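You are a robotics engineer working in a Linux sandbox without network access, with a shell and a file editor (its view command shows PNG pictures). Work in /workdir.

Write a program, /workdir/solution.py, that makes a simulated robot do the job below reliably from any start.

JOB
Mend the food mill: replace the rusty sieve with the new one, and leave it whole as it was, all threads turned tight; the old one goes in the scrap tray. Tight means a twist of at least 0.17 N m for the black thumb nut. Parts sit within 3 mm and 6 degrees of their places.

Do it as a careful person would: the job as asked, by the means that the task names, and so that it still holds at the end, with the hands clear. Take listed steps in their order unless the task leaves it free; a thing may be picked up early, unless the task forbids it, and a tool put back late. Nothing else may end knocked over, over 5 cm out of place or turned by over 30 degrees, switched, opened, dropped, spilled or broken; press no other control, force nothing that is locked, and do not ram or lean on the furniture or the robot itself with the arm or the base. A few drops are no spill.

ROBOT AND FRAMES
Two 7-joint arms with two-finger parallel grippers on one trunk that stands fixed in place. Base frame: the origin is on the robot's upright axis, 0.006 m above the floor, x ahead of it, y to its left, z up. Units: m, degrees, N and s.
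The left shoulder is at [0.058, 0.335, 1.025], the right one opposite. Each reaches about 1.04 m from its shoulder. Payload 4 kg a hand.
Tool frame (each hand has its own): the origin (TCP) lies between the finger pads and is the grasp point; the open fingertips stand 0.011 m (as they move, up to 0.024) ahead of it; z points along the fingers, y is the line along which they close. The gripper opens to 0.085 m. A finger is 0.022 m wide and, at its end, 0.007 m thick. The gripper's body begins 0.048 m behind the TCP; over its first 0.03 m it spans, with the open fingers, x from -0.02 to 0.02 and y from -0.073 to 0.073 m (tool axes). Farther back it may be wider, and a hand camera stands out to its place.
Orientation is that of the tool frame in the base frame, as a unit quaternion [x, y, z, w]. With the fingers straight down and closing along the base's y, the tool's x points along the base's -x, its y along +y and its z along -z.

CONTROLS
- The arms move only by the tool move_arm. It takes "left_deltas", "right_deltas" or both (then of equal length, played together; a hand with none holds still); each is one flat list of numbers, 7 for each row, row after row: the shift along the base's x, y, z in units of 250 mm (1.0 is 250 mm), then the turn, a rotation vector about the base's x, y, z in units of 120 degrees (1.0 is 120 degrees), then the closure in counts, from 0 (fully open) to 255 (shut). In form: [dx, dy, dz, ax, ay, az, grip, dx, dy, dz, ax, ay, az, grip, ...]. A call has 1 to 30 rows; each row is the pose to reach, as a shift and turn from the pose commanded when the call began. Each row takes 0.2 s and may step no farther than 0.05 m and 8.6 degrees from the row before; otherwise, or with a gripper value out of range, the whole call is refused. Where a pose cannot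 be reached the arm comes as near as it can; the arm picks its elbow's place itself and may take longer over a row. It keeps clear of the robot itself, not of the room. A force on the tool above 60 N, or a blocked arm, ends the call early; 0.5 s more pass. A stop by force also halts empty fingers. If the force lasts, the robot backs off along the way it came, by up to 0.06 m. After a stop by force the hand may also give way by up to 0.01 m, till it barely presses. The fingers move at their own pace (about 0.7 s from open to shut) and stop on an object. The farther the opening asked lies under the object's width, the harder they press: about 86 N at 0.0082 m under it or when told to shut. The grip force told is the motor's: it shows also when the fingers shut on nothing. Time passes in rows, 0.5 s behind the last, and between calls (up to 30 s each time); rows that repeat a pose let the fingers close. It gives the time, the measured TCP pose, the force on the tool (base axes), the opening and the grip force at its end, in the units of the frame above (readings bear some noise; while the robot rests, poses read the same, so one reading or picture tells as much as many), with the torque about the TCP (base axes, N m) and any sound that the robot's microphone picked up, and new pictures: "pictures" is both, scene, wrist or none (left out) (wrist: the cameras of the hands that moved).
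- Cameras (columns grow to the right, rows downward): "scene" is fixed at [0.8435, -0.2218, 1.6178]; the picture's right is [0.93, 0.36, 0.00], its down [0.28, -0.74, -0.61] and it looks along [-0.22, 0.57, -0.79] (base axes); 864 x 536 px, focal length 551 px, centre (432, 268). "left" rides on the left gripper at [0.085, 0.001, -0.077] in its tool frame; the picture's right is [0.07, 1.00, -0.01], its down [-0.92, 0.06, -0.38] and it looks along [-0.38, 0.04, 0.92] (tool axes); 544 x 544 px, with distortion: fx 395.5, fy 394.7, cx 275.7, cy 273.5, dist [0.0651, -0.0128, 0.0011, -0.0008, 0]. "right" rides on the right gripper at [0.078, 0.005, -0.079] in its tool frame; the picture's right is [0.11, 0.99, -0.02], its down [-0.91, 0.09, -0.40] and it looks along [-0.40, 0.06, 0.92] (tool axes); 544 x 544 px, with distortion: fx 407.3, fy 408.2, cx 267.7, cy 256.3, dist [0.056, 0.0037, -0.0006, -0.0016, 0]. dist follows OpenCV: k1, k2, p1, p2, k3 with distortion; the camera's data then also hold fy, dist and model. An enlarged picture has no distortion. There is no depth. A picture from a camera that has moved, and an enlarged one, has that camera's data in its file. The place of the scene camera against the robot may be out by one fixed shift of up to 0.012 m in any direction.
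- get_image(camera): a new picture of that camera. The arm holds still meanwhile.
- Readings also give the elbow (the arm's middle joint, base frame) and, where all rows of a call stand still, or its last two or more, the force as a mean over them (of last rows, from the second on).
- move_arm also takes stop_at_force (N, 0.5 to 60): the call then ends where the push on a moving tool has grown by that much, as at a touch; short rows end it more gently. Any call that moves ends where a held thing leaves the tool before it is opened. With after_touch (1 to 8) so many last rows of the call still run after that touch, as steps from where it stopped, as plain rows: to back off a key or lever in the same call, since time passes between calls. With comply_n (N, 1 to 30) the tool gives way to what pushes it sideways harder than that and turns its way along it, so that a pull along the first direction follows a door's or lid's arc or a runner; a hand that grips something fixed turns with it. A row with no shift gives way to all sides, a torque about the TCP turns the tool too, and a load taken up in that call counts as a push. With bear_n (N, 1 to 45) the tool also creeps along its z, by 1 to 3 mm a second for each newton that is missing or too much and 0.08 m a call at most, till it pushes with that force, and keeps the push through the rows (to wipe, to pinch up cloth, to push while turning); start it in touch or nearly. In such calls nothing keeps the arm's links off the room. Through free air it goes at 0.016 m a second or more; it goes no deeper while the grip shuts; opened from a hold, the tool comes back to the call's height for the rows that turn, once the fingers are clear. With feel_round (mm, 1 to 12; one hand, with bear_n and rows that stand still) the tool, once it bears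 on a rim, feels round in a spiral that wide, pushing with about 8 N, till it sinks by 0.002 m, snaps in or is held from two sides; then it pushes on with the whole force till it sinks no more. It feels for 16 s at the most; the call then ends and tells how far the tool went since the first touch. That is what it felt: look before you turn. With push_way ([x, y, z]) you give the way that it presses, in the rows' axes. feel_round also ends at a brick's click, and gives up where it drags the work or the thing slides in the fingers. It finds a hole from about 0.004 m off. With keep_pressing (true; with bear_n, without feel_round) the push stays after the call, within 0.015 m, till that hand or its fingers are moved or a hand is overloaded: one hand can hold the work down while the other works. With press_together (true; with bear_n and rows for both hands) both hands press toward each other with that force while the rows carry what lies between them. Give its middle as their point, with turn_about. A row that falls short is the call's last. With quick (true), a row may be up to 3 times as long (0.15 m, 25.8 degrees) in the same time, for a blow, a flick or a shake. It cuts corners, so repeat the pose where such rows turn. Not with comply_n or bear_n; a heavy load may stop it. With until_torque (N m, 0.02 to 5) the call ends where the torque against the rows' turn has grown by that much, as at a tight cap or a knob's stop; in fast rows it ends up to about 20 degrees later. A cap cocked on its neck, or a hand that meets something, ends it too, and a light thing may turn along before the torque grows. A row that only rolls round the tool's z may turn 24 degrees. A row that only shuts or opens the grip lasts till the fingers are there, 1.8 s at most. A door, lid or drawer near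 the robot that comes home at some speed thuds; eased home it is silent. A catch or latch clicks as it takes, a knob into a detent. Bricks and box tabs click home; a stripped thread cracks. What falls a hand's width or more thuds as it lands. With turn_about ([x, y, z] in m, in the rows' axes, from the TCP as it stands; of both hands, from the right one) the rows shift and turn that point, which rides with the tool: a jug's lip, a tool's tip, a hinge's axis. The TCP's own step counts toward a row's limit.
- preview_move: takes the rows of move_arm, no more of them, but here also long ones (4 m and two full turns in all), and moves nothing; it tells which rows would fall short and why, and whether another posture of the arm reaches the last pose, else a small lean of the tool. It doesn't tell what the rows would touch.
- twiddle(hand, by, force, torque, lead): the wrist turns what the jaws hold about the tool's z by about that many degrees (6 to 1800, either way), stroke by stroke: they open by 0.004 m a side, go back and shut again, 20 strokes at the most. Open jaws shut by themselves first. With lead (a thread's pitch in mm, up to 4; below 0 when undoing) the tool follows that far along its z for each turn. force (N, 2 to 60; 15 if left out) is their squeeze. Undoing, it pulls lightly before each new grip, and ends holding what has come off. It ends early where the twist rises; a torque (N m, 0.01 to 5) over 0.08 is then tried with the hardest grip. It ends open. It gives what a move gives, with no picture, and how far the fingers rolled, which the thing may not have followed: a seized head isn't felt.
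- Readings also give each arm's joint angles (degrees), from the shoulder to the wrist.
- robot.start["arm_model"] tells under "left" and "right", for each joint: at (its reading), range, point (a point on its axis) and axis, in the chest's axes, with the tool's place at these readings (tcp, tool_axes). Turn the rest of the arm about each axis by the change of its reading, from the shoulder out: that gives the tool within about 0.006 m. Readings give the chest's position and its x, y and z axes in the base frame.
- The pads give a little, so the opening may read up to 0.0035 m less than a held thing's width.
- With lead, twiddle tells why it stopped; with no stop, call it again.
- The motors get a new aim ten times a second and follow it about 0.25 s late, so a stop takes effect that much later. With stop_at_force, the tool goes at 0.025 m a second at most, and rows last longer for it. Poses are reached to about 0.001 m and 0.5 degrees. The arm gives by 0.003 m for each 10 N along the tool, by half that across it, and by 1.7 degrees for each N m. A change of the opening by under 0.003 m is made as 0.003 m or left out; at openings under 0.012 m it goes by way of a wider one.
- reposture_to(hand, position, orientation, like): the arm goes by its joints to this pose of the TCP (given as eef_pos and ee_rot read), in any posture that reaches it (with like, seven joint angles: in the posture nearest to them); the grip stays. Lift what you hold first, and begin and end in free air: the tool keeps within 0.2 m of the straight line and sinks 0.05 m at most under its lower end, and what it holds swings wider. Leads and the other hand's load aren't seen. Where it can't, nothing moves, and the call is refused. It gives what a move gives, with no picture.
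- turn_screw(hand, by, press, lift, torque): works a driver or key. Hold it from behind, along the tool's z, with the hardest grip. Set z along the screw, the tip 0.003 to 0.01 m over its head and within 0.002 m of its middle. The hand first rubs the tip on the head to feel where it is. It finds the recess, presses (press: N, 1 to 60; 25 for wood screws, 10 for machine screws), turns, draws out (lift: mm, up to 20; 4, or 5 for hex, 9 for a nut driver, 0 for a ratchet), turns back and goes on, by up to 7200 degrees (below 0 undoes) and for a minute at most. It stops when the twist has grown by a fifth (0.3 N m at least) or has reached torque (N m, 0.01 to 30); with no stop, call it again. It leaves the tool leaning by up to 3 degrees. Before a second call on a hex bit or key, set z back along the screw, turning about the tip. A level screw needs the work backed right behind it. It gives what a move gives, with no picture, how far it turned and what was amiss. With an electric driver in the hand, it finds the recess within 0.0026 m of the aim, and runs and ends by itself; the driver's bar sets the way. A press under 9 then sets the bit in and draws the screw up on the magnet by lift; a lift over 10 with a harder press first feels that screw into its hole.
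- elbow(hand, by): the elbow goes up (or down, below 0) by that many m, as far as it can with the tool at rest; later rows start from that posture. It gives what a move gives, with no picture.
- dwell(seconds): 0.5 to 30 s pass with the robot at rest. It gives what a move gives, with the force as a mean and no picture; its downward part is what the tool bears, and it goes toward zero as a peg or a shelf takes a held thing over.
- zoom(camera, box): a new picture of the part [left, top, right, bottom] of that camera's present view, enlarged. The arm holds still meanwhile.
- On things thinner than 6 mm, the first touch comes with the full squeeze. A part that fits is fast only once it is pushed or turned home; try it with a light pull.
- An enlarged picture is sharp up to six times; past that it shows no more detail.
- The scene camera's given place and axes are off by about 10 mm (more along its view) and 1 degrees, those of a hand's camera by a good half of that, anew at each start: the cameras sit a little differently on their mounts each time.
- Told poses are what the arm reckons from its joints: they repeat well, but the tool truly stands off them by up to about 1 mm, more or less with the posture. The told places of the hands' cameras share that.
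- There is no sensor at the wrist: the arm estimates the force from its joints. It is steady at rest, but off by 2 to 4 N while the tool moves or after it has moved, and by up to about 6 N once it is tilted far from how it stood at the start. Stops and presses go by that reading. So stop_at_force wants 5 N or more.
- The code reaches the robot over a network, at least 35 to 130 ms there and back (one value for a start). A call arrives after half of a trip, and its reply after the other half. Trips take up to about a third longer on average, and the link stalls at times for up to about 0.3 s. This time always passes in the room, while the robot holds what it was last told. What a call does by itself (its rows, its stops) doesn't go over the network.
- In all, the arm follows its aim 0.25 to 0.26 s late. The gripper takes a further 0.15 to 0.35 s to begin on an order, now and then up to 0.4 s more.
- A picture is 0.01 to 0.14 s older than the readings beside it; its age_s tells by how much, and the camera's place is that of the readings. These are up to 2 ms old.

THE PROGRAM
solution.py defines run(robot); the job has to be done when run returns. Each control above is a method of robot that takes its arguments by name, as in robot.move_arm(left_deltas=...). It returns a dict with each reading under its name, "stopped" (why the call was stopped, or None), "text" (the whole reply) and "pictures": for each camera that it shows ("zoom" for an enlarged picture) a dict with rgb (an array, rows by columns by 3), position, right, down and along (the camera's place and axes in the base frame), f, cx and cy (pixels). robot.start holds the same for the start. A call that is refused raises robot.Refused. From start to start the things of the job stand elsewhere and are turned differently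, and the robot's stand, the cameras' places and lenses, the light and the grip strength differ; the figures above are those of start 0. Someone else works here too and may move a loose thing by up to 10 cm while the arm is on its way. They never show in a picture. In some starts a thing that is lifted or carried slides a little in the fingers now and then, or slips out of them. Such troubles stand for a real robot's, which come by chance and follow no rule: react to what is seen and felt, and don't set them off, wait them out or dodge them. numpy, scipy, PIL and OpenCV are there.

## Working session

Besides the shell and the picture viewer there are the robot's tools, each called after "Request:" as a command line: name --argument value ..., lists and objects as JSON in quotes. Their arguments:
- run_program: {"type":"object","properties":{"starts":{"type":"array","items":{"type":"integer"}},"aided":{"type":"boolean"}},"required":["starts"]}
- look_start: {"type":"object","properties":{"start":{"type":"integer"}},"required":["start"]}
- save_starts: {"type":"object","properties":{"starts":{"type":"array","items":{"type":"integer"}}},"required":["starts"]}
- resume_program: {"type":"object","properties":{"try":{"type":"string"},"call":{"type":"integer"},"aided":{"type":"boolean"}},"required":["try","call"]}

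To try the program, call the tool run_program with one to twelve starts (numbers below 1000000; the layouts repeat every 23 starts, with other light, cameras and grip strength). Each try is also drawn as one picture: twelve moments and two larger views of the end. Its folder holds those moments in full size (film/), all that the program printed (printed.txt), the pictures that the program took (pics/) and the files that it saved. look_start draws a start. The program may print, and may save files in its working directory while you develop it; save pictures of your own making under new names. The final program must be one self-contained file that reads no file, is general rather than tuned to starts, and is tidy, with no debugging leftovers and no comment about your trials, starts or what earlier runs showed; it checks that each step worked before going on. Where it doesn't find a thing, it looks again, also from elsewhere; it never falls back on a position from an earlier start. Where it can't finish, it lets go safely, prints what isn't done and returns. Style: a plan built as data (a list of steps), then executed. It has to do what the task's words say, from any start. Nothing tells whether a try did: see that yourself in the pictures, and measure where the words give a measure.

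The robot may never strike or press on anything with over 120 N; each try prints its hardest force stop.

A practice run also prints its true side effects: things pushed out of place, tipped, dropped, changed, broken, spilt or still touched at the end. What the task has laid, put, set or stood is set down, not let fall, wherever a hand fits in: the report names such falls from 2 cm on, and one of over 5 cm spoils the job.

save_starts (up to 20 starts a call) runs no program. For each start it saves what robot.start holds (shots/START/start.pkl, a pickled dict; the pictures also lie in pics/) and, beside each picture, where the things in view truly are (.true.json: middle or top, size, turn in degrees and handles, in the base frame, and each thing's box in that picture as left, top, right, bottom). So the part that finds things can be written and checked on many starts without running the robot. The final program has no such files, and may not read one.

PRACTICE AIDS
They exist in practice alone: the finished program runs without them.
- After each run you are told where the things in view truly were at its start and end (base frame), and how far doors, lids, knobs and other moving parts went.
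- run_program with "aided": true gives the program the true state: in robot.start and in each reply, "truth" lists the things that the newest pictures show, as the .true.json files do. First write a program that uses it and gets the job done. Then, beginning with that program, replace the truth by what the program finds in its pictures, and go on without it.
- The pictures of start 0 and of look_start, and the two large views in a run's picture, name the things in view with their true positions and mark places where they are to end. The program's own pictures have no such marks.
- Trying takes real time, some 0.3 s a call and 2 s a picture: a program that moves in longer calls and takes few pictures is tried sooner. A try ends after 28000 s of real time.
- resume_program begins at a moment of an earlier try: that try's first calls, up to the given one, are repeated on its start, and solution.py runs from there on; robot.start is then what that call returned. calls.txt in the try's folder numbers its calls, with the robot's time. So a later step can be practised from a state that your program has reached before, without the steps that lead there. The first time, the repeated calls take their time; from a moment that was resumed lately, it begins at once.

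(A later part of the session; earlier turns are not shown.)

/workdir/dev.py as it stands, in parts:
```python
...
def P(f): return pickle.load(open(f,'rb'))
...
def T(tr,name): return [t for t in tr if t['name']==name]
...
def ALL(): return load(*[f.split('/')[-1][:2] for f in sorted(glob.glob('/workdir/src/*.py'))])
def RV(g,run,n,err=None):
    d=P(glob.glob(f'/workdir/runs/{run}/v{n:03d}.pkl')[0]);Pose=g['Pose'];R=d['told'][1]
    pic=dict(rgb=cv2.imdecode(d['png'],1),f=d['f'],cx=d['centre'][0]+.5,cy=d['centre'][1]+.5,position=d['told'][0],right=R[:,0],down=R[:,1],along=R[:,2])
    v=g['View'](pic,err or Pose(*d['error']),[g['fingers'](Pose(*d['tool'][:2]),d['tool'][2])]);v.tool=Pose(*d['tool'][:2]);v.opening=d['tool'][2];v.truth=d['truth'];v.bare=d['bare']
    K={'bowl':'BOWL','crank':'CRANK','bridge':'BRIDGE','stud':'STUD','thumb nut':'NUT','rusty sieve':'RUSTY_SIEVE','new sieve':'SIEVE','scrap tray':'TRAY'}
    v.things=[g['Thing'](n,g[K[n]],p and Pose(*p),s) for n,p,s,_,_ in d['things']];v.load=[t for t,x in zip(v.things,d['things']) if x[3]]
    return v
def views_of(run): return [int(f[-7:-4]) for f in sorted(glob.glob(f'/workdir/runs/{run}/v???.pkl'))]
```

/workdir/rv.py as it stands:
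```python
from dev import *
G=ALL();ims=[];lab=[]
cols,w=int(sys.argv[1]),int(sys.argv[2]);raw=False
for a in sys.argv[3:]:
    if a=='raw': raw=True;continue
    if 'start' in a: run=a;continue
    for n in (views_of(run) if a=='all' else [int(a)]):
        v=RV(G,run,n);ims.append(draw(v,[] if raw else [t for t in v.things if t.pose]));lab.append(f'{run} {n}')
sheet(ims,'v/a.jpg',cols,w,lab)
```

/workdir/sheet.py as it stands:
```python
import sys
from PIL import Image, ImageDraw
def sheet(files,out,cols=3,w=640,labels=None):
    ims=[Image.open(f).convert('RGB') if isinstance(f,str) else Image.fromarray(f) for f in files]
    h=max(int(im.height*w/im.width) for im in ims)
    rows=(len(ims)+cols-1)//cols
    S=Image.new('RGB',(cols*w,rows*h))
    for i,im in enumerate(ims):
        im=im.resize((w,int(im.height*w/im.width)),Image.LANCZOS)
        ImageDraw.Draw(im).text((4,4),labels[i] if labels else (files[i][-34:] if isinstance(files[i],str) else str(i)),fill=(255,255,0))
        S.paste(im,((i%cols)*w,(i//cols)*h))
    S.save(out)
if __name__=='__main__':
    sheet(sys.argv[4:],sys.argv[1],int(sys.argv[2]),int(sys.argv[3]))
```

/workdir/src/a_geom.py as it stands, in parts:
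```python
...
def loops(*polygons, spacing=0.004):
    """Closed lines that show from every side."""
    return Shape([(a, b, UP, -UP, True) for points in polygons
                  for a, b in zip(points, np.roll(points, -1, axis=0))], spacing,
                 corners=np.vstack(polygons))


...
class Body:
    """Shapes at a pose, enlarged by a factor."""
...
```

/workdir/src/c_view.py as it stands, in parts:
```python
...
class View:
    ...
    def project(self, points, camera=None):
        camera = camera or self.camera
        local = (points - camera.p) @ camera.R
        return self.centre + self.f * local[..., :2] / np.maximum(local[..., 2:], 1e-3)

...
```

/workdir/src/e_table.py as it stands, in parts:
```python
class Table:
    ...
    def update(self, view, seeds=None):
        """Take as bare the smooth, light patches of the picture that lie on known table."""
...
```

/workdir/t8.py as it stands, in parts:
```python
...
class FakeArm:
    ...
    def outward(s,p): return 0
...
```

```bash
cd /workdir && for s in 0 16 17; do echo == $s; grep -E "nut height" runs/018_start$s/log.txt | cut -c1-170; grep -c " screw " runs/018_start$s/log.txt;  grep -B14 TROUBLE runs/018_start$s/log.txt | cut -c1-170; done; echo; sed -n '/STEP 4/,/TROUBLE/p' runs/018_start22/log.txt | cut -c1-165
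```

```text
== 0
15 47   nut height -0.74 (534.5 502.7 797.1) off stud (0.1 0.0 -0.7) [([0.535, 0.502, 0.807], -56.0), ([0.697, 0.612, 0.808], 162.0)]
16
45 123     screw 11 p(532.5 502.6 830.1) e(-0.8 -0.4 0.6) r0.2 F[-3, 0, 1] Tz0.16 w24.0 g42 j[16, 55, 66, 94, -54, 68, -83]
46 124     grip 1 p(532.6 502.7 830.3) e(-0.7 -0.3 0.8) r0.2 F[-1, 1, 1] Tz0.14 w34.9 g0 j[16, 55, 66, 94, -54, 68, -83]
47 128     screw 11 p(533.7 502.5 829.8) e(-0.3 0.2 0.3) r0.2 F[0, 0, 1] Tz0.20 w34.9 g0 j[-52, 56, -60, 90, 52, 65, 85]
48 130     grip 1 p(532.0 502.3 829.8) e(-2.0 0.0 0.3) r0.3 F[-3, 1, 1] Tz0.17 w24.0 g49 j[-52, 56, -60, 90, 52, 66, 85]
49 134     screw 11 p(532.7 501.7 831.2) e(-0.6 -1.3 0.9) r0.3 F[-3, -1, 1] Tz0.09 w24.0 g49 j[16, 55, 66, 94, -54, 68, -83]
49 134   held thumb nut (-0.3 1.6 24.5) [-0.001  0.002 -1.   ]
50 135     move 4 p(532.8 502.7 852.1) e(-0.5 -0.3 -0.2) r0.1 F[-1, 0, -5] Tz0.17 w24.0 g50 j[16, 53, 67, 92, -52, 70, -84]
51 135   view
51 135   seen thumb nut (532.9 502.5 824.3) yaw -176.8 tilt 0.4 size 0.926 share 0.67 err(-1.1 0.6 -0.5) true yaw 130.0 tilt 0
51 135   held thumb nut (-0.1 -0.0 24.6) [-0.004  0.004 -1.   ]
51 135   NOT SIGHTED stud
52 138     move 4 p(532.5 502.6 831.4) e(-0.8 -0.4 1.1) r0.3 F[-2, -1, -3] Tz0.17 w24.0 g49 j[16, 55, 66, 94, -53, 68, -83]
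53 139     grip 1 p(533.0 502.5 830.6) e(-0.3 -0.5 0.3) r0.3 F[-2, -1, 0] Tz0.13 w34.9 g0 j[16, 55, 65, 94, -53, 67, -83]
54 140     move 4 p(533.4 502.6 861.3) e(0.1 -0.4 1.0) r0.3 F[-1, 0, -1] Tz0.17 w34.9 g0 j[16, 52, 67, 92, -50, 70, -85]
54 140 TROUBLE the thumb nut has not come off
== 16
20 63   nut height -0.67 (564.1 511.0 816.9) off stud (0.0 0.0 -0.7) [([0.564, 0.511, 0.827], -67.0), ([0.752, 0.592, 0.829], -74.0)]
16
50 137     screw 11 p(563.4 509.5 849.8) e(-0.3 -0.3 -0.0) r0.2 F[-2, -2, -1] Tz0.02 w25.1 g32 j[13, 55, 65, 85, -51, 72, -88]
51 138     grip 1 p(563.6 510.2 850.4) e(-0.1 0.4 0.6) r0.2 F[-1, -2, -1] Tz0.02 w36.0 g0 j[13, 55, 65, 85, -51, 72, -88]
52 143     screw 11 p(564.4 511.3 850.8) e(-0.0 0.7 1.0) r0.2 F[1, -1, 0] Tz-0.11 w36.0 g0 j[-49, 57, -60, 82, 50, 70, 90]
53 144     grip 1 p(563.7 510.9 850.4) e(-0.7 0.3 0.6) r0.2 F[1, 1, 0] Tz-0.11 w25.1 g32 j[-49, 56, -60, 82, 50, 70, 90]
54 148     screw 11 p(563.4 509.2 850.8) e(-0.3 -0.6 0.1) r0.3 F[-1, -1, 0] Tz-0.07 w25.1 g32 j[15, 58, 69, 85, -55, 75, -85]
54 148   held thumb nut (0.4 1.2 23.8) [ 0.  0. -1.]
55 149     move 4 p(562.8 510.1 873.0) e(-0.9 0.3 0.3) r0.3 F[0, -2, -6] Tz-0.06 w25.7 g33 j[15, 56, 70, 84, -53, 77, -87]
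56 149   view
56 149   seen thumb nut (562.1 510.9 845.8) yaw -178.1 tilt 0.2 size 0.974 share 0.23 err(1.1 -0.1 1.5) true yaw 128.0 tilt 7
56 149   held thumb nut (0.9 0.3 23.8) [ 0.001 -0.002 -1.   ]
56 149   NOT SIGHTED stud
57 152     move 4 p(563.3 510.2 853.1) e(-0.4 0.4 2.4) r1.2 F[0, -2, 2] Tz-0.09 w25.7 g32 j[15, 57, 69, 87, -54, 74, -85]
58 154     grip 1 p(563.3 510.0 853.2) e(-0.4 0.2 2.5) r1.3 F[1, -1, 0] Tz-0.09 w36.3 g0 j[15, 57, 69, 87, -54, 73, -85]
59 155     move 4 p(563.1 509.8 881.7) e(-0.6 -0.0 1.0) r0.4 F[0, 0, -1] Tz-0.09 w36.3 g0 j[15, 55, 70, 84, -52, 77, -87]
59 155 TROUBLE the thumb nut has not come off
== 17
19 61   nut height 0.22 (584.4 -379.8 806.5) off stud (-0.1 0.0 0.2) [([0.584, -0.38, 0.817], -126.0), ([0.753, -0.503, 0.817], -31.0)]
16
49 139     screw 11 p(585.5 -382.3 840.1) e(0.1 -1.2 0.5) r0.2 F[-5, 2, 3] Tz0.03 w25.7 g63 j[-38, 60, -67, 85, 57, 73, 85]
50 141     grip 1 p(586.4 -381.0 840.3) e(1.0 0.1 0.7) r0.0 F[-4, 2, 1] Tz-0.01 w36.3 g0 j[-38, 60, -66, 84, 56, 73, 85]
51 145     screw 11 p(585.9 -379.1 840.5) e(0.8 0.7 0.9) r0.3 F[0, 1, 1] Tz0.00 w36.0 g0 j[27, 55, 63, 87, -50, 70, -88]
52 147     grip 1 p(586.0 -379.7 840.7) e(0.9 0.1 1.1) r0.4 F[0, 0, 1] Tz-0.03 w25.7 g56 j[27, 55, 63, 87, -50, 70, -88]
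53 151     screw 11 p(585.8 -381.4 841.7) e(0.4 -0.3 1.2) r0.1 F[-4, 1, 2] Tz0.02 w25.7 g56 j[-38, 61, -68, 84, 58, 74, 84]
53 151   held thumb nut (1.3 -0.5 24.8) [-0.002  0.001 -1.   ]
54 152     move 4 p(585.7 -381.0 863.1) e(0.3 0.1 0.6) r0.4 F[-2, 1, -4] Tz-0.07 w25.7 g57 j[-38, 60, -69, 83, 56, 76, 86]
55 152   view
55 152   seen thumb nut (583.6 -378.8 833.9) yaw -167.0 tilt 6.1 size 0.990 share 0.76 err(-0.7 0.5 -0.2) true yaw 67.0 tilt 6
55 152   held thumb nut (2.5 -0.4 25.7) [-0.1    0.017 -0.995]
55 152   NOT SIGHTED stud
56 155     move 4 p(585.0 -380.3 844.2) e(-0.4 0.8 3.7) r0.6 F[-4, 4, 4] Tz-0.02 w25.7 g56 j[-38, 60, -68, 85, 57, 73, 84]
57 157     grip 1 p(585.5 -380.6 844.2) e(0.1 0.5 3.7) r0.6 F[-2, 2, 4] Tz-0.06 w36.3 g0 j[-38, 60, -68, 85, 57, 73, 84]
58 158     move 4 p(586.1 -381.3 871.8) e(0.7 -0.2 1.3) r0.4 F[-2, 1, 2] Tz-0.15 w36.3 g0 j[-38, 58, -69, 82, 55, 76, 87]
58 158 TROUBLE the thumb nut has not come off

103 273 STEP 4 lift out the crank, bridge and paddle real 476
104 273     grip 1 p(601.4 771.7 772.1) e(0.2 -0.1 0.5) r0.4 F[1, -1, -1] Tz-0.03 w36.4 g0 j[-31, 71, 32, 38, -32, 76, 11]
105 276     move 10 p(546.8 585.5 894.4) e(0.3 -0.9 0.0) r0.3 F[1, 2, 1] Tz-0.02 w36.4 g0 j[-7, 31, 30, 103, -31, 32, 27]
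106 276   view
106 276   seen bowl (550.8 589.8 712.8) yaw -56.1 tilt 0.0 size 1.001 share 0.94
106 276   seen bridge (550.6 590.0 712.6) yaw -56.1 tilt 0.0 size 1.001 share 0.87 err(-1.4 -0.0 0.7) true yaw -56.0 tilt 0
106 276   seen stud (638.0 648.4 712.8) yaw -56.1 tilt 0.0 size 1.001 share 0.37
106 276   seen crank (551.3 589.6 712.8) yaw -56.2 tilt 0.2 size 1.001 share 0.91 err(-0.2 0.2 0.6) true yaw -56.0 tilt 0
107 280     move 3 p(546.5 586.2 858.3) e(0.1 -0.5 -0.1) r0.1 F[1, -1, 2] Tz0.10 w36.4 g0 j[-10, 34, 26, 105, -34, 27, 30]
108 283     feel 9 p(546.4 586.4 834.8) e(0.0 -0.3 0.4) r0.1 F[0, 0, 2] Tz0.23 w36.4 g0 j[-13, 36, 23, 106, -36, 23, 32]
109 285     grip 1 p(546.4 586.4 834.9) e(0.0 -0.3 0.5) r0.1 F[0, 0, 2] Tz0.21 w23.4 g77 j[-13, 36, 23, 106, -36, 23, 32]
109 285   held crank (-4.0 -0.2 26.9) [ 0.34   0.001 -0.94 ]
109 285   held bridge (-37.0 -0.9 116.7) [ 0.343 -0.002 -0.939]
110 286     move 5 p(547.5 585.9 874.7) e(1.1 -0.8 0.3) r0.2 F[0, 2, -3] Tz-0.14 w23.4 g77 j[-8, 33, 28, 104, -33, 30, 29]
111 292     move 24 p(288.1 775.5 831.0) e(-0.2 -1.0 0.1) r0.4 F[1, 0, -2] Tz0.01 w23.4 g78 j[-44, 33, 27, 116, -50, 20, 47]
112 292   view
112 292   seen crank (291.9 780.2 709.1) yaw -21.1 tilt 0.5 size 1.001 share 0.85 err(-0.0 -0.8 1.2) true yaw -21.0 tilt 0
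112 292   seen bridge (291.3 780.2 709.2) yaw -20.9 tilt 0.5 size 1.001 share 0.86 err(-0.5 -0.7 2.3) true yaw -21.0 tilt 0
112 292   held crank (-4.0 0.6 26.6) [ 0.342 -0.007 -0.94 ]
112 292   held bridge (-36.9 0.8 116.2) [ 0.343 -0.009 -0.939]
113 294     move 4 p(287.5 776.6 820.5) e(-0.3 -0.3 -0.2) r0.4 F[0, 0, -3] Tz-0.06 w23.4 g78 j[-45, 34, 25, 116, -52, 18, 49]
114 295     feel 3 p(288.4 776.8 812.6) e(0.6 -0.1 -0.1) r0.4 F[2, 1, 0] Tz0.10 w23.4 g78 j[-46, 35, 23, 116, -53, 16, 50]
115 296     grip 1 p(288.5 776.7 812.7) e(0.7 -0.2 -0.0) r0.4 F[2, 0, 0] Tz0.08 w35.7 g0 j[-46, 35, 23, 116, -53, 16, 50]
116 298     move 4 p(287.9 776.8 843.1) e(0.1 -0.1 0.4) r0.4 F[2, 1, 0] Tz0.00 w35.7 g0 j[-42, 32, 30, 115, -48, 22, 44]
116 298 STEP 5 put the rusty sieve in the scrap tray real 513
117 302     move 18 p(767.5 380.5 921.8) e(0.4 -0.8 -0.1) r0.2 F[1, 1, 2] Tz-0.02 w35.7 g0 j[10, 47, 29, 67, -29, 50, 19]
118 302   view
118 302   seen scrap tray (806.2 365.7 712.3) yaw -29.4 tilt 0.0 size 1.020 share 0.90
119 304     grip 1 p(767.4 380.6 921.6) e(0.3 -0.7 -0.3) r0.2 F[1, 1, 1] Tz0.01 w23.4 g0 j[10, 47, 29, 67, -30, 50, 19]
120 307     move 11 p(545.7 587.1 825.0) e(-0.3 -0.1 -0.1) r0.2 F[0, 0, 2] Tz0.07 w23.4 g0 j[-12, 38, 23, 106, -40, 23, 36]
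121 307   view
121 307   seen bowl (551.1 589.5 712.8) yaw -56.0 tilt 0.0 size 1.001 share 0.91
121 307   seen stud (638.3 648.2 712.8) yaw -56.0 tilt 0.0 size 1.001 share 0.89
121 307   seen rusty sieve (550.4 589.3 732.8) yaw -0.1 tilt 0.0 size 1.001 share 0.85 err(-0.6 0.3 -0.2) true yaw -56.0 tilt 0
122 310     move 3 p(545.5 586.0 789.1) e(-0.1 -0.7 0.0) r0.3 F[0, 1, 2] Tz-0.02 w23.4 g0 j[-17, 41, 17, 108, -44, 16, 40]
123 312     feel 9 p(545.7 586.5 764.9) e(0.1 -0.2 -0.2) r0.3 F[0, 0, 1] Tz0.10 w23.4 g0 j[-20, 44, 12, 108, -45, 12, 42]
124 314     grip 1 p(545.9 586.4 765.3) e(0.3 -0.3 0.2) r0.3 F[0, 0, 1] Tz0.11 w11.9 g58 j[-20, 44, 12, 108, -45, 12, 42]
124 314   held rusty sieve (-4.2 -0.5 26.7) [ 0.346  0.003 -0.938]
125 319     move 22 p(801.0 364.7 818.6) e(0.1 -0.3 -0.2) r0.5 F[0, 1, 0] Tz0.00 w11.9 g58 j[8, 59, 26, 61, -33, 46, 19]
126 319   view
126 319   seen rusty sieve (806.8 364.9 786.1) yaw -25.3 tilt 0.3 size 1.001 share 0.48 err(-0.3 0.9 0.1) true yaw -81.0 tilt 1
126 319   held rusty sieve (-3.9 -0.2 26.8) [ 0.346  0.006 -0.938]
126 319   seen scrap tray (823.1 370.1 715.7) yaw -29.5 tilt 0.0 size 0.866 share 0.77
127 323     move 8 p(818.1 369.5 760.6) e(0.6 -0.3 0.4) r0.5 F[0, 0, -1] Tz0.13 w11.9 g59 j[6, 65, 25, 57, -33, 43, 19]
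128 324     feel 3 p(817.8 369.4 751.8) e(0.3 -0.4 -0.4) r0.5 F[0, -1, 2] Tz0.09 w11.9 g58 j[6, 66, 24, 57, -34, 42, 19]
129 325     grip 1 p(817.9 369.3 752.2) e(0.4 -0.5 -0.0) r0.5 F[0, -1, 1] Tz0.08 w23.1 g0 j[6, 66, 25, 57, -34, 42, 18]
130 327     move 4 p(817.8 368.9 782.3) e(0.3 -0.9 0.1) r0.5 F[0, 0, 0] Tz-0.02 w23.1 g0 j[7, 64, 27, 56, -34, 45, 18]
130 327 STEP 6 lay the new sieve in the bowl real 548
131 330     move 14 p(557.5 576.5 805.2) e(0.3 0.2 0.1) r0.3 F[-2, -1, 0] Tz-0.04 w23.1 g0 j[-13, 40, 20, 106, -41, 20, 37]
132 330   view
132 330   NOT SIGHTED new sieve
133 334     move 9 p(529.7 579.4 1058.1) e(0.1 -0.3 1.0) r0.3 F[0, 0, 0] Tz-0.01 w23.1 g0 j[3, 18, 43, 92, -20, 54, 18]
134 334   view
134 334   seen new sieve (607.3 392.7 712.8) yaw 0.0 tilt 0.0 size 1.001 share 0.82 err(-0.7 -0.3 -0.2) true yaw -70.0 tilt 0
135 338     move 11 p(602.7 392.0 805.4) e(0.9 -0.1 0.3) r0.2 F[1, -1, 1] Tz0.01 w23.1 g0 j[5, 39, 17, 108, -37, 18, 34]
136 338   view
136 338   seen new sieve (606.5 393.3 712.8) yaw 0.0 tilt 0.0 size 1.001 share 0.83 err(-1.5 0.3 -0.2) true yaw -70.0 tilt 0
137 340     move 3 p(601.3 392.6 768.8) e(0.2 -0.1 -0.3) r0.2 F[0, -1, 0] Tz0.02 w23.1 g0 j[0, 43, 10, 109, -39, 11, 37]
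138 342     feel 9 p(601.4 392.1 745.1) e(0.3 -0.6 0.0) r0.2 F[0, 1, 2] Tz-0.08 w23.1 g0 j[-2, 46, 6, 109, -40, 7, 38]
139 343     grip 1 p(601.3 392.1 745.0) e(0.2 -0.6 -0.1) r0.2 F[0, 1, 3] Tz-0.08 w11.5 g59 j[-2, 46, 6, 109, -40, 7, 38]
139 343   held new sieve (-4.0 -0.6 26.5) [ 0.345  0.002 -0.939]
140 347     move 15 p(547.2 586.6 865.4) e(0.5 0.1 0.4) r0.2 F[1, 1, 0] Tz-0.09 w11.5 g59 j[-8, 34, 29, 105, -37, 29, 33]
141 347   view
141 347   seen new sieve (552.1 589.1 833.2) yaw 21.2 tilt 0.3 size 1.001 share 0.50 err(-1.0 0.0 0.2) true yaw -49.0 tilt 0
141 347   held new sieve (-4.0 0.0 26.4) [ 0.344  0.002 -0.939]
141 347   seen bowl (550.7 589.5 712.8) yaw -56.1 tilt 0.0 size 1.001 share 0.92
141 347   seen stud (637.9 648.1 712.8) yaw -56.1 tilt 0.0 size 1.001 share 0.83
142 350     move 8 p(545.7 587.2 777.0) e(-0.2 0.1 0.0) r0.3 F[2, -1, -1] Tz0.08 w11.5 g59 j[-18, 42, 15, 108, -45, 14, 42]
143 352     feel 5 p(546.0 587.2 765.3) e(0.1 0.1 0.3) r0.3 F[1, -1, 0] Tz0.18 w11.5 g59 j[-20, 44, 12, 108, -46, 12, 43]
144 353     grip 1 p(545.9 587.1 765.3) e(-0.0 0.0 0.3) r0.3 F[1, -1, 1] Tz0.19 w23.1 g0 j[-20, 44, 12, 108, -46, 12, 43]
145 355     move 4 p(546.4 587.3 795.5) e(0.5 0.2 0.5) r0.4 F[0, 1, -1] Tz-0.09 w23.1 g0 j[-16, 40, 18, 107, -43, 17, 40]
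145 355 STEP 7 put back the crank, bridge and paddle real 580
146 357     move 7 p(516.5 579.1 947.7) e(-0.5 -0.5 0.2) r0.4 F[2, 0, -1] Tz0.03 w23.1 g0 j[-2, 23, 36, 106, -28, 36, 27]
147 357   view
147 357   seen bowl (550.8 589.4 712.8) yaw -56.1 tilt 0.0 size 1.001 share 0.90
147 357   seen stud (463.6 530.8 712.8) yaw -56.1 tilt 0.0 size 1.001 share 0.26
147 357   seen stud (638.0 648.1 712.8) yaw -56.1 tilt 0.0 size 1.001 share 0.71
148 359     grip 1 p(516.8 579.3 947.3) e(-0.2 -0.3 -0.2) r0.3 F[2, 0, -1] Tz0.03 w35.3 g0 j[-2, 23, 36, 106, -28, 36, 27]
149 361     move 9 p(288.7 776.5 872.6) e(-0.2 -0.1 0.3) r0.3 F[1, 1, 1] Tz0.08 w35.3 g0 j[-37, 30, 37, 113, -43, 28, 40]
150 361   view
150 361   seen crank (291.2 781.8 690.7) yaw -21.0 tilt 0.3 size 1.001 share 0.88 err(-0.4 -0.1 1.7) true yaw -21.0 tilt 0
150 361   seen bridge (290.9 781.7 690.8) yaw -20.8 tilt 0.4 size 1.001 share 0.87 err(-0.7 -0.3 2.9) true yaw -21.0 tilt 0
151 364     move 3 p(288.6 776.2 836.0) e(0.4 -0.6 -0.3) r0.2 F[1, 0, 2] Tz0.22 w35.3 g0 j[-42, 33, 30, 115, -49, 22, 46]
152 366     feel 9 p(289.1 776.0 812.6) e(0.9 -0.8 0.3) r0.2 F[2, 0, 2] Tz0.14 w35.3 g0 j[-46, 35, 24, 116, -54, 18, 50]
153 368     grip 1 p(289.0 776.2 813.0) e(0.8 -0.6 0.7) r0.2 F[2, 1, 2] Tz0.11 w23.4 g78 j[-46, 35, 24, 116, -54, 18, 50]
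153 368   held crank (-3.8 -1.0 27.1) [ 0.336 -0.001 -0.942]
153 368   held bridge (-36.2 -1.2 116.9) [ 0.337 -0.003 -0.941]
154 373     move 21 p(547.6 585.5 924.9) e(0.8 -0.1 -0.1) r0.3 F[-1, 0, -1] Tz-0.04 w23.4 g78 j[-4, 30, 36, 100, -30, 39, 26]
155 373   view
155 373   seen crank (552.0 587.9 802.4) yaw -56.3 tilt 0.1 size 1.001 share 0.85 err(-0.1 -0.1 1.2) true yaw -56.0 tilt 0
155 373   seen bridge (551.7 588.0 802.5) yaw -56.1 tilt 0.1 size 1.001 share 0.70 err(-1.2 0.1 2.5) true yaw -56.0 tilt 0
155 373   held crank (-4.3 -0.0 27.1) [ 0.34   0.004 -0.941]
155 373   held bridge (-36.9 -0.6 116.8) [ 0.34   0.002 -0.94 ]
155 373   seen bowl (550.6 589.6 712.8) yaw -52.7 tilt 0.0 size 1.001 share 0.94
156 376     move 7 p(546.6 586.7 863.1) e(0.1 -0.1 -0.1) r0.3 F[0, 1, 2] Tz0.03 w23.4 g78 j[-7, 35, 30, 104, -36, 29, 28]
157 378     !! move_arm stopped in row 7 (left hand): the force on the tool changed by as much as was asked; the commanded pose now lies on the row's line, as far al
157 378     feel 10 p(547.5 587.2 853.9) e(0.0 0.0 0.0) r0.0 F[1, 1, 2] Tz-0.02 w23.4 g78 j[-8, 36, 29, 105, -37, 27, 29]
157 378 TROUBLE the bridge does not go down over the studs
```

```bash
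cd /workdir && python3 - <<'EOF'
from dev import *
for r in ('018_start0','018_start16','018_start17','017_start0','017_start22'):
    ns=views_of(r)
    for n in (ns[0],ns[-1]):
        tr=P(f'runs/{r}/v{n:03d}.pkl')['truth']
        print(r,n,[(t['centre'],t['yaw'],t.get('tilt')) for t in tr if t['name'] in('blue mill bridge','black thumb nut')])
print(T(tr,'black thumb nut')[0])
EOF
sed -n '/STEP 2/,/STEP 4/p' runs/018_start22/log.txt | grep -E "STEP|height|screw.*g[1-9]|move|feel|seen th"| cut -c1-150
```

```text
018_start0 4 [([0.616, 0.557, 0.793], -56.0, 0), ([0.535, 0.502, 0.807], -56.0, 0), ([0.697, 0.612, 0.808], 162.0, 0)]
018_start0 51 [([0.616, 0.555, 0.814], -57.0, 0), ([0.534, 0.502, 0.834], 130.0, 0), ([0.698, 0.607, 0.828], 161.0, 0)]
018_start16 3 [([0.658, 0.552, 0.812], -67.0, 0), ([0.564, 0.511, 0.827], -67.0, 0), ([0.752, 0.592, 0.829], -74.0, 0)]
018_start16 56 [([0.655, 0.547, 0.824], -70.0, 7), ([0.561, 0.511, 0.854], 128.0, 7), ([0.753, 0.582, 0.83], -77.0, 7)]
018_start17 4 [([0.669, -0.442, 0.801], -126.0, 0), ([0.584, -0.38, 0.817], -126.0, 0), ([0.753, -0.503, 0.817], -31.0, 0)]
018_start17 55 [([0.667, -0.44, 0.811], -126.0, 6), ([0.585, -0.38, 0.844], 67.0, 6), ([0.752, -0.502, 0.816], -31.0, 6)]
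017_start0 4 [([0.616, 0.557, 0.793], -56.0, 0), ([0.535, 0.502, 0.807], -56.0, 0), ([0.697, 0.612, 0.808], 162.0, 0)]
017_start0 47 [([0.615, 0.555, 0.814], -57.0, 0), ([0.533, 0.502, 0.833], -125.0, 0), ([0.697, 0.608, 0.828], 161.0, 0)]
017_start22 4 [([0.551, 0.591, 0.797], -56.0, 0), ([0.465, 0.532, 0.812], -56.0, 0), ([0.638, 0.649, 0.814], 46.0, 0)]
017_start22 49 [([0.547, 0.588, 0.809], -57.0, 7), ([0.462, 0.531, 0.839], -120.0, 7), ([0.636, 0.645, 0.815], 45.0, 7)]
{'name': 'black thumb nut', 'centre': [0.462, 0.531, 0.839], 'size': [0.026, 0.026, 0.02], 'yaw': -120.0, 'tilt': 7, 'foot_top_z': [0.827, 0.851]}
14 47 STEP 2 take off the near thumb nut real 65
16 57     move 15 p(464.0 531.8 859.9) e(0.5 -0.8 -0.6) r0.4 F[0, -1, 2] Tz0.09 w37.1 g0 j[-36, 33, -14, 101, 10, 48, 90]
17 57   nut height -0.80 (464.0 532.9 802.5) off stud (0.0 0.0 -0.8) [([0.465, 0.532, 0.812], -56.0), ([0.638, 0.649, 0.814], 46.0)]
18 59     move 2 p(464.2 532.4 853.4) e(0.2 -0.5 -0.3) r0.3 F[0, -1, 2] Tz0.19 w37.1 g0 j[-37, 34, -14, 101, 10, 47, 91]
19 62     feel 9 p(464.2 532.3 829.6) e(0.2 -0.6 -0.1) r0.3 F[1, 0, 2] Tz0.13 w37.1 g0 j[-36, 36, -14, 102, 11, 43, 90]
21 64     screw 4 p(464.3 532.4 830.0) e(0.3 -0.5 0.2) r0.3 F[0, 0, 1] Tz0.15 w25.5 g66 j[-31, 35, -6, 103, 4, 43, 67]
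23 69     screw 9 p(463.0 531.3 830.9) e(-0.6 -1.4 0.4) r0.6 F[-3, -1, 2] Tz-0.04 w25.5 g65 j[15, 56, 75, 104, -58, 70, -74]
27 79     screw 11 p(463.7 530.7 832.5) e(0.1 -2.0 1.2) r0.1 F[-4, -5, 3] Tz0.05 w25.9 g45 j[14, 53, 70, 104, -55, 66, -77]
31 90     screw 11 p(463.7 530.9 833.1) e(0.1 -1.8 0.9) r0.2 F[-2, -2, 2] Tz0.00 w25.5 g46 j[14, 52, 70, 104, -55, 66, -77]
35 101     screw 11 p(463.6 530.3 833.8) e(-0.0 -2.4 0.7) r0.2 F[-3, -3, 2] Tz-0.01 w25.5 g46 j[14, 52, 70, 105, -55, 66, -77]
39 112     screw 11 p(464.0 530.3 835.0) e(0.4 -2.4 1.0) r0.2 F[-1, -4, 0] Tz-0.02 w25.5 g45 j[14, 52, 70, 104, -55, 65, -77]
43 123     screw 11 p(463.7 530.6 835.9) e(0.1 -2.1 1.1) r0.2 F[-3, -3, 2] Tz-0.05 w25.5 g46 j[14, 51, 68, 104, -53, 64, -78]
47 134     screw 11 p(464.1 530.8 837.1) e(0.5 -1.9 1.4) r0.3 F[-1, -5, 0] Tz-0.16 w25.9 g46 j[14, 51, 68, 104, -53, 64, -79]
51 145     screw 11 p(463.7 531.1 837.7) e(0.1 -1.6 1.1) r0.2 F[-2, -4, 4] Tz0.01 w25.5 g46 j[14, 51, 68, 104, -53, 64, -79]
52 146     move 4 p(464.3 532.3 858.9) e(0.7 -0.4 0.3) r0.3 F[0, 0, 0] Tz-0.03 w25.5 g46 j[14, 49, 70, 103, -50, 66, -81]
53 146   seen thumb nut (463.5 533.1 830.6) yaw -171.2 tilt 0.2 size 1.001 share 0.58 err(-0.5 0.1 1.6) true yaw 134.0 tilt 1
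54 152     move 19 p(319.8 620.6 759.1) e(0.2 -0.3 -0.0) r0.3 F[1, 1, 2] Tz0.07 w25.5 g46 j[-26, 42, 33, 118, -43, 32, 41]
55 152   seen thumb nut (320.6 620.9 730.7) yaw 83.9 tilt 0.3 size 1.001 share 0.73 err(-0.4 -0.1 0.7) true yaw 30.0 tilt 1
56 154     move 4 p(320.1 621.3 749.1) e(0.3 0.1 -0.0) r0.3 F[1, -1, 2] Tz-0.03 w25.5 g46 j[-27, 43, 31, 118, -44, 30, 42]
57 155     feel 3 p(320.3 621.1 742.3) e(0.5 -0.1 1.2) r0.3 F[0, -2, 5] Tz-0.04 w25.5 g45 j[-27, 44, 30, 119, -45, 30, 43]
59 158     move 4 p(320.0 620.9 771.5) e(0.2 -0.3 0.4) r0.3 F[1, -2, 0] Tz-0.02 w36.7 g0 j[-25, 40, 34, 118, -41, 34, 39]
59 158 STEP 3 take off the far thumb nut real 276
60 163     move 20 p(637.3 648.3 860.1) e(-0.1 0.2 -0.4) r0.4 F[0, -1, 1] Tz0.10 w36.7 g0 j[-25, 58, 10, 47, -9, 76, 105]
61 163   nut height 0.41 (636.5 648.2 803.7) off stud (0.0 0.0 0.4) [([0.321, 0.622, 0.723], 30.0), ([0.637, 0.647, 0.814], 46.0)]
62 165     move 3 p(636.6 647.9 855.0) e(0.1 -0.3 0.1) r0.4 F[1, 0, 0] Tz0.21 w36.7 g0 j[-25, 58, 11, 48, -10, 75, 114]
63 168     feel 9 p(636.9 647.8 830.4) e(0.4 -0.4 -0.5) r0.4 F[1, 1, 2] Tz0.32 w36.7 g0 j[-25, 59, 10, 49, -10, 72, 114]
65 171     screw 4 p(636.5 647.8 830.9) e(0.0 -0.4 -0.1) r0.3 F[1, -1, 1] Tz0.02 w25.5 g77 j[-23, 59, 16, 50, -14, 72, 86]
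67 176     screw 9 p(636.7 648.2 831.8) e(0.3 0.0 0.1) r0.4 F[3, 2, 0] Tz0.10 w25.5 g77 j[-11, 66, 54, 50, -48, 82, -105]
71 188     screw 11 p(636.2 648.5 833.3) e(-0.2 0.3 0.7) r0.4 F[0, 4, 2] Tz0.05 w25.5 g45 j[-10, 67, 58, 51, -52, 83, -103]
75 201     screw 11 p(637.3 647.7 833.7) e(0.9 -0.5 0.2) r0.3 F[2, 1, 1] Tz0.08 w25.9 g46 j[-11, 65, 53, 50, -47, 82, -105]
79 212     screw 11 p(638.1 647.8 834.7) e(1.7 -0.4 0.4) r0.3 F[4, 2, 2] Tz0.05 w25.5 g46 j[-12, 65, 51, 50, -45, 81, -106]
83 225     screw 11 p(637.3 648.4 836.1) e(0.9 0.2 0.9) r0.5 F[5, 2, 2] Tz0.01 w25.5 g46 j[-12, 64, 52, 51, -46, 80, -106]
87 236     screw 11 p(636.6 648.4 837.1) e(0.2 0.2 1.0) r0.5 F[0, 2, 2] Tz0.06 w25.5 g45 j[-12, 64, 51, 51, -45, 80, -106]
91 248     screw 11 p(636.8 648.5 837.6) e(0.4 0.3 0.6) r0.5 F[1, 4, -1] Tz0.08 w25.5 g45 j[-12, 64, 52, 51, -46, 80, -106]
95 259     screw 11 p(636.8 648.2 837.9) e(0.4 0.0 0.1) r0.5 F[1, 3, 1] Tz-0.03 w25.5 g46 j[-12, 64, 51, 51, -45, 80, -106]
96 260     move 4 p(636.6 648.2 860.4) e(0.2 0.0 0.6) r0.4 F[0, 0, -1] Tz0.01 w25.5 g45 j[-12, 63, 51, 49, -44, 83, -106]
97 260   seen thumb nut (637.6 647.9 831.7) yaw -176.0 tilt 0.6 size 1.001 share 0.73 err(-0.5 0.8 1.7) true yaw -123.0 tilt 0
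98 267     move 20 p(601.9 771.3 759.7) e(0.5 -0.6 0.2) r0.3 F[1, 1, 1] Tz0.02 w25.5 g45 j[-30, 72, 33, 38, -32, 75, 12]
99 267   seen thumb nut (601.5 770.9 730.9) yaw 67.5 tilt 0.3 size 1.001 share 0.73 err(-0.6 0.9 0.9) true yaw 121.0 tilt 0
100 269     move 4 p(601.0 771.4 749.2) e(-0.2 -0.4 -0.4) r0.4 F[1, 0, 2] Tz0.00 w25.5 g45 j[-30, 73, 32, 39, -32, 74, 12]
101 270     feel 3 p(601.5 771.7 742.6) e(0.3 -0.1 1.0) r0.4 F[0, 0, 4] Tz0.05 w25.5 g45 j[-30, 73, 32, 39, -32, 73, 12]
103 273     move 4 p(601.2 771.9 772.4) e(0.0 0.1 0.8) r0.4 F[1, -1, -1] Tz-0.03 w36.4 g0 j[-31, 71, 32, 38, -32, 76, 11]
103 273 STEP 4 lift out the crank, bridge and paddle real 476
```

```bash
cd /workdir && sed -n '/STEP 1/,/STEP 2/p' runs/018_start22/log.txt | cut -c1-150; python3 rv.py 3 620 018_start22 106 121 141 147 150 155
```

```text
10 34 STEP 1 find the new sieve and the scrap tray real 44
11 40     move 15 p(297.0 691.7 1057.8) e(0.5 -0.1 0.7) r0.5 F[1, -1, 1] Tz0.09 w85.1 g0 j[-37, 2, 22, 107, -4, 49, 6]
12 40   view
12 40   seen new sieve (562.0 578.8 712.8) yaw 0.0 tilt 0.0 size 1.001 share 0.93 err(-46.0 185.8 -0.2) true yaw -70.0 tilt 0
12 40   NOT SIGHTED scrap tray
13 47     move 9 p(603.6 584.4 1057.2) e(0.4 0.5 0.1) r0.1 F[-1, -1, 0] Tz0.07 w85.1 g0 j[-21, 25, 8, 77, -5, 57, 6]
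14 47   view
14 47   seen scrap tray (800.5 374.1 713.3) yaw -29.5 tilt 0.0 size 0.974 share 0.86
14 47 STEP 2 take off the near thumb nut real 65
```

View /workdir/v/a.jpg

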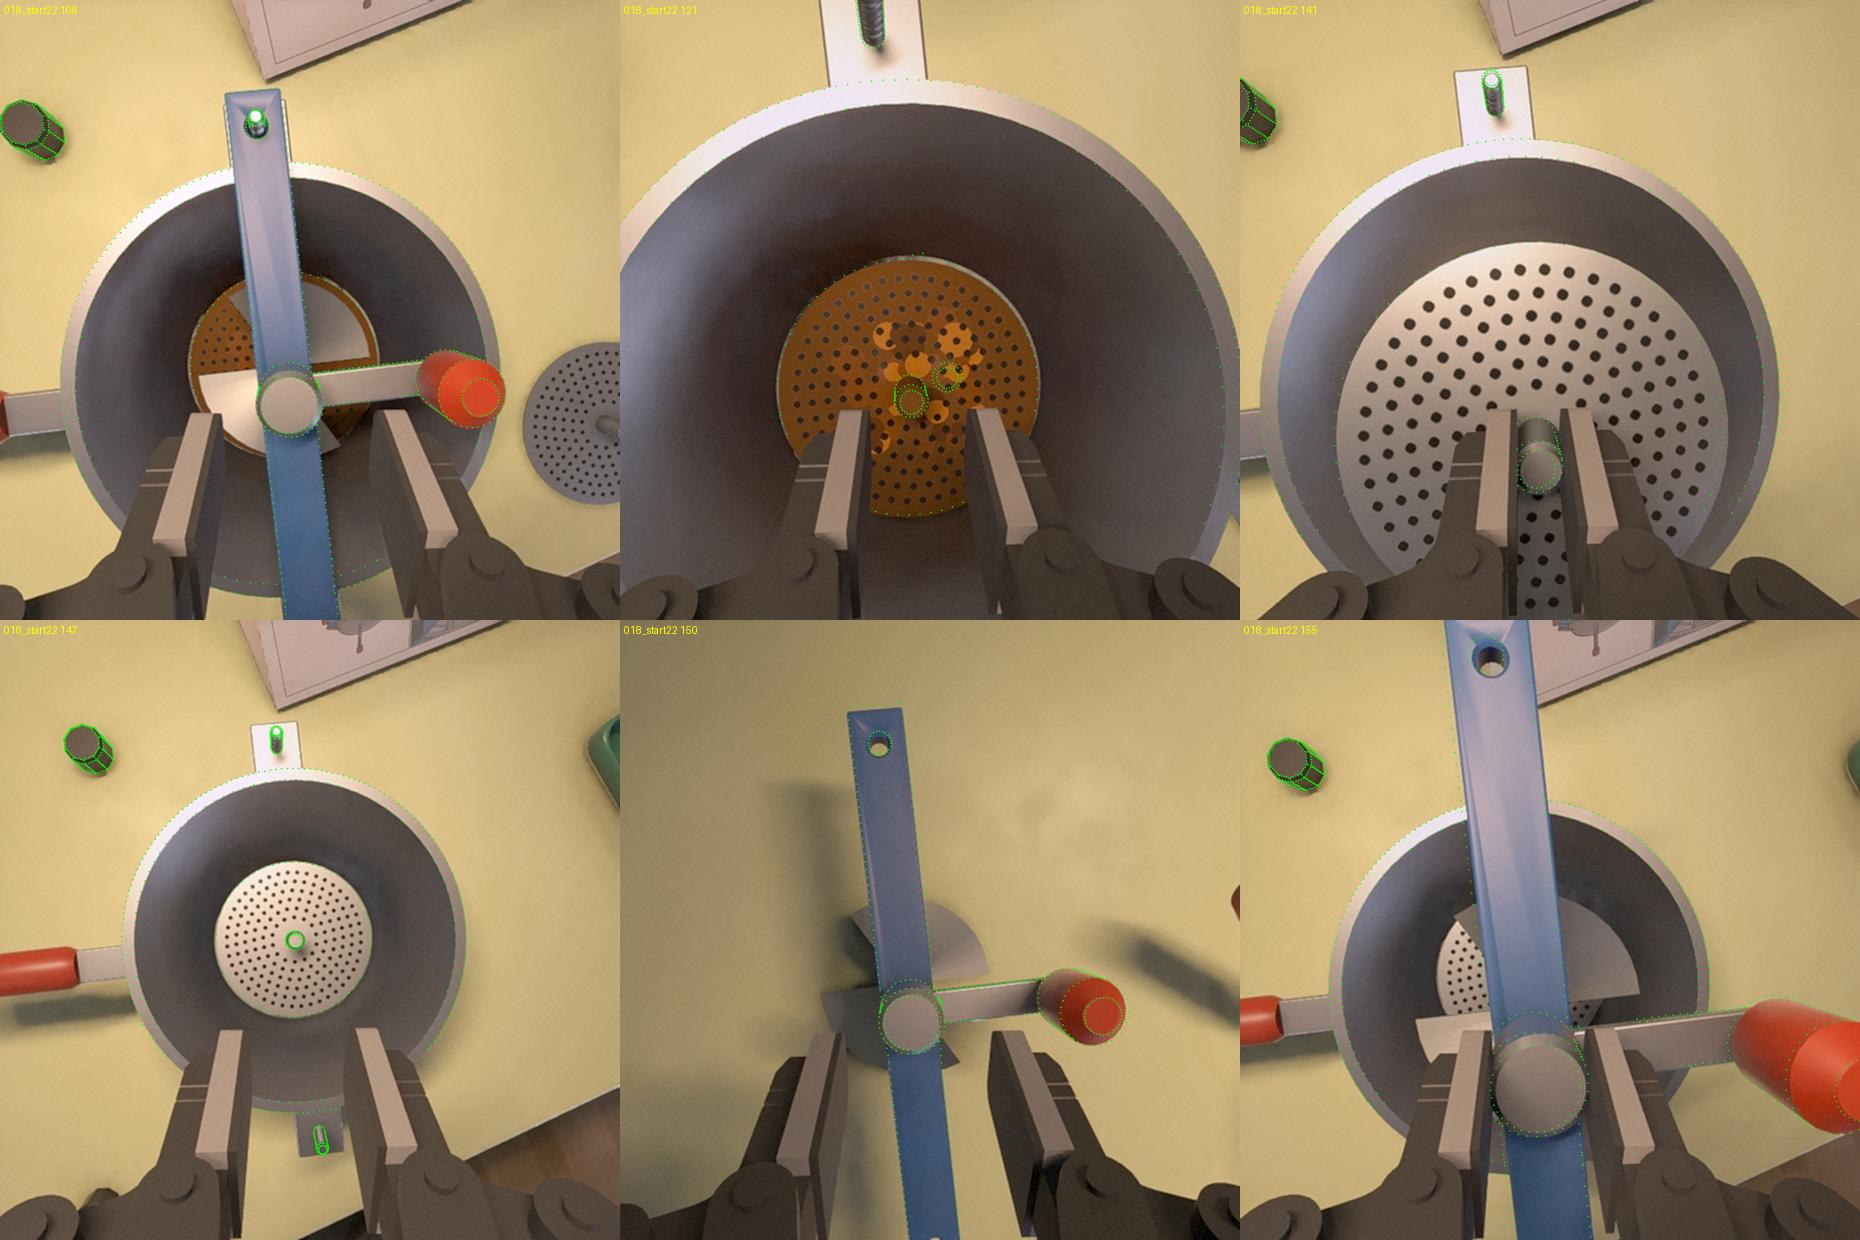

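```bash
cd /workdir && cat > t10.py <<'EOF'
from dev import *
G=ALL();globals().update(G)
vs=[RV(G,'018_start22',n) for n in (121,141,147,134)]
b=vs[2].things[0]
def build(x):
    w,e,z,sw,sz,sl=np.array([.013,.118,.08,.01,.08,0])+x
    sh=[loops(*[np.array([(-w,s*.095,z),(-w,s*e,z),(w,s*e,z),(w,s*.095,z)]) for s in (1,-1)],spacing=.0032)]
    return [Body(sh,b.pose,b.size)]
ims=[]
for v in vs[:3]+[RV(G,'018_start22',n,vs[0].error) for n in (4,8,10)]:
  for c in ((0,.105),(-.115,0)):
    g=np.dstack([*np.meshgrid(np.arange(-.025,.025,.000125)+c[0],np.arange(-.025,.025,.000125)+c[1]),np.full((400,400),.08)])
    bb=b if v in vs else RV(G,'018_start22',12).things[0]
    im=cv2.remap(v.rgb,v.project(bb.outward(g)).astype(np.float32),None,cv2.INTER_CUBIC)
    im[::40,::4]=(0,255,0);im[::4,::40]=(0,255,0)
    if im.mean()>20: ims.append(im)
sheet(ims,'v/a.jpg',5,380,['']*len(ims))
EOF
python3 t10.py
```

```text
(no output)
```

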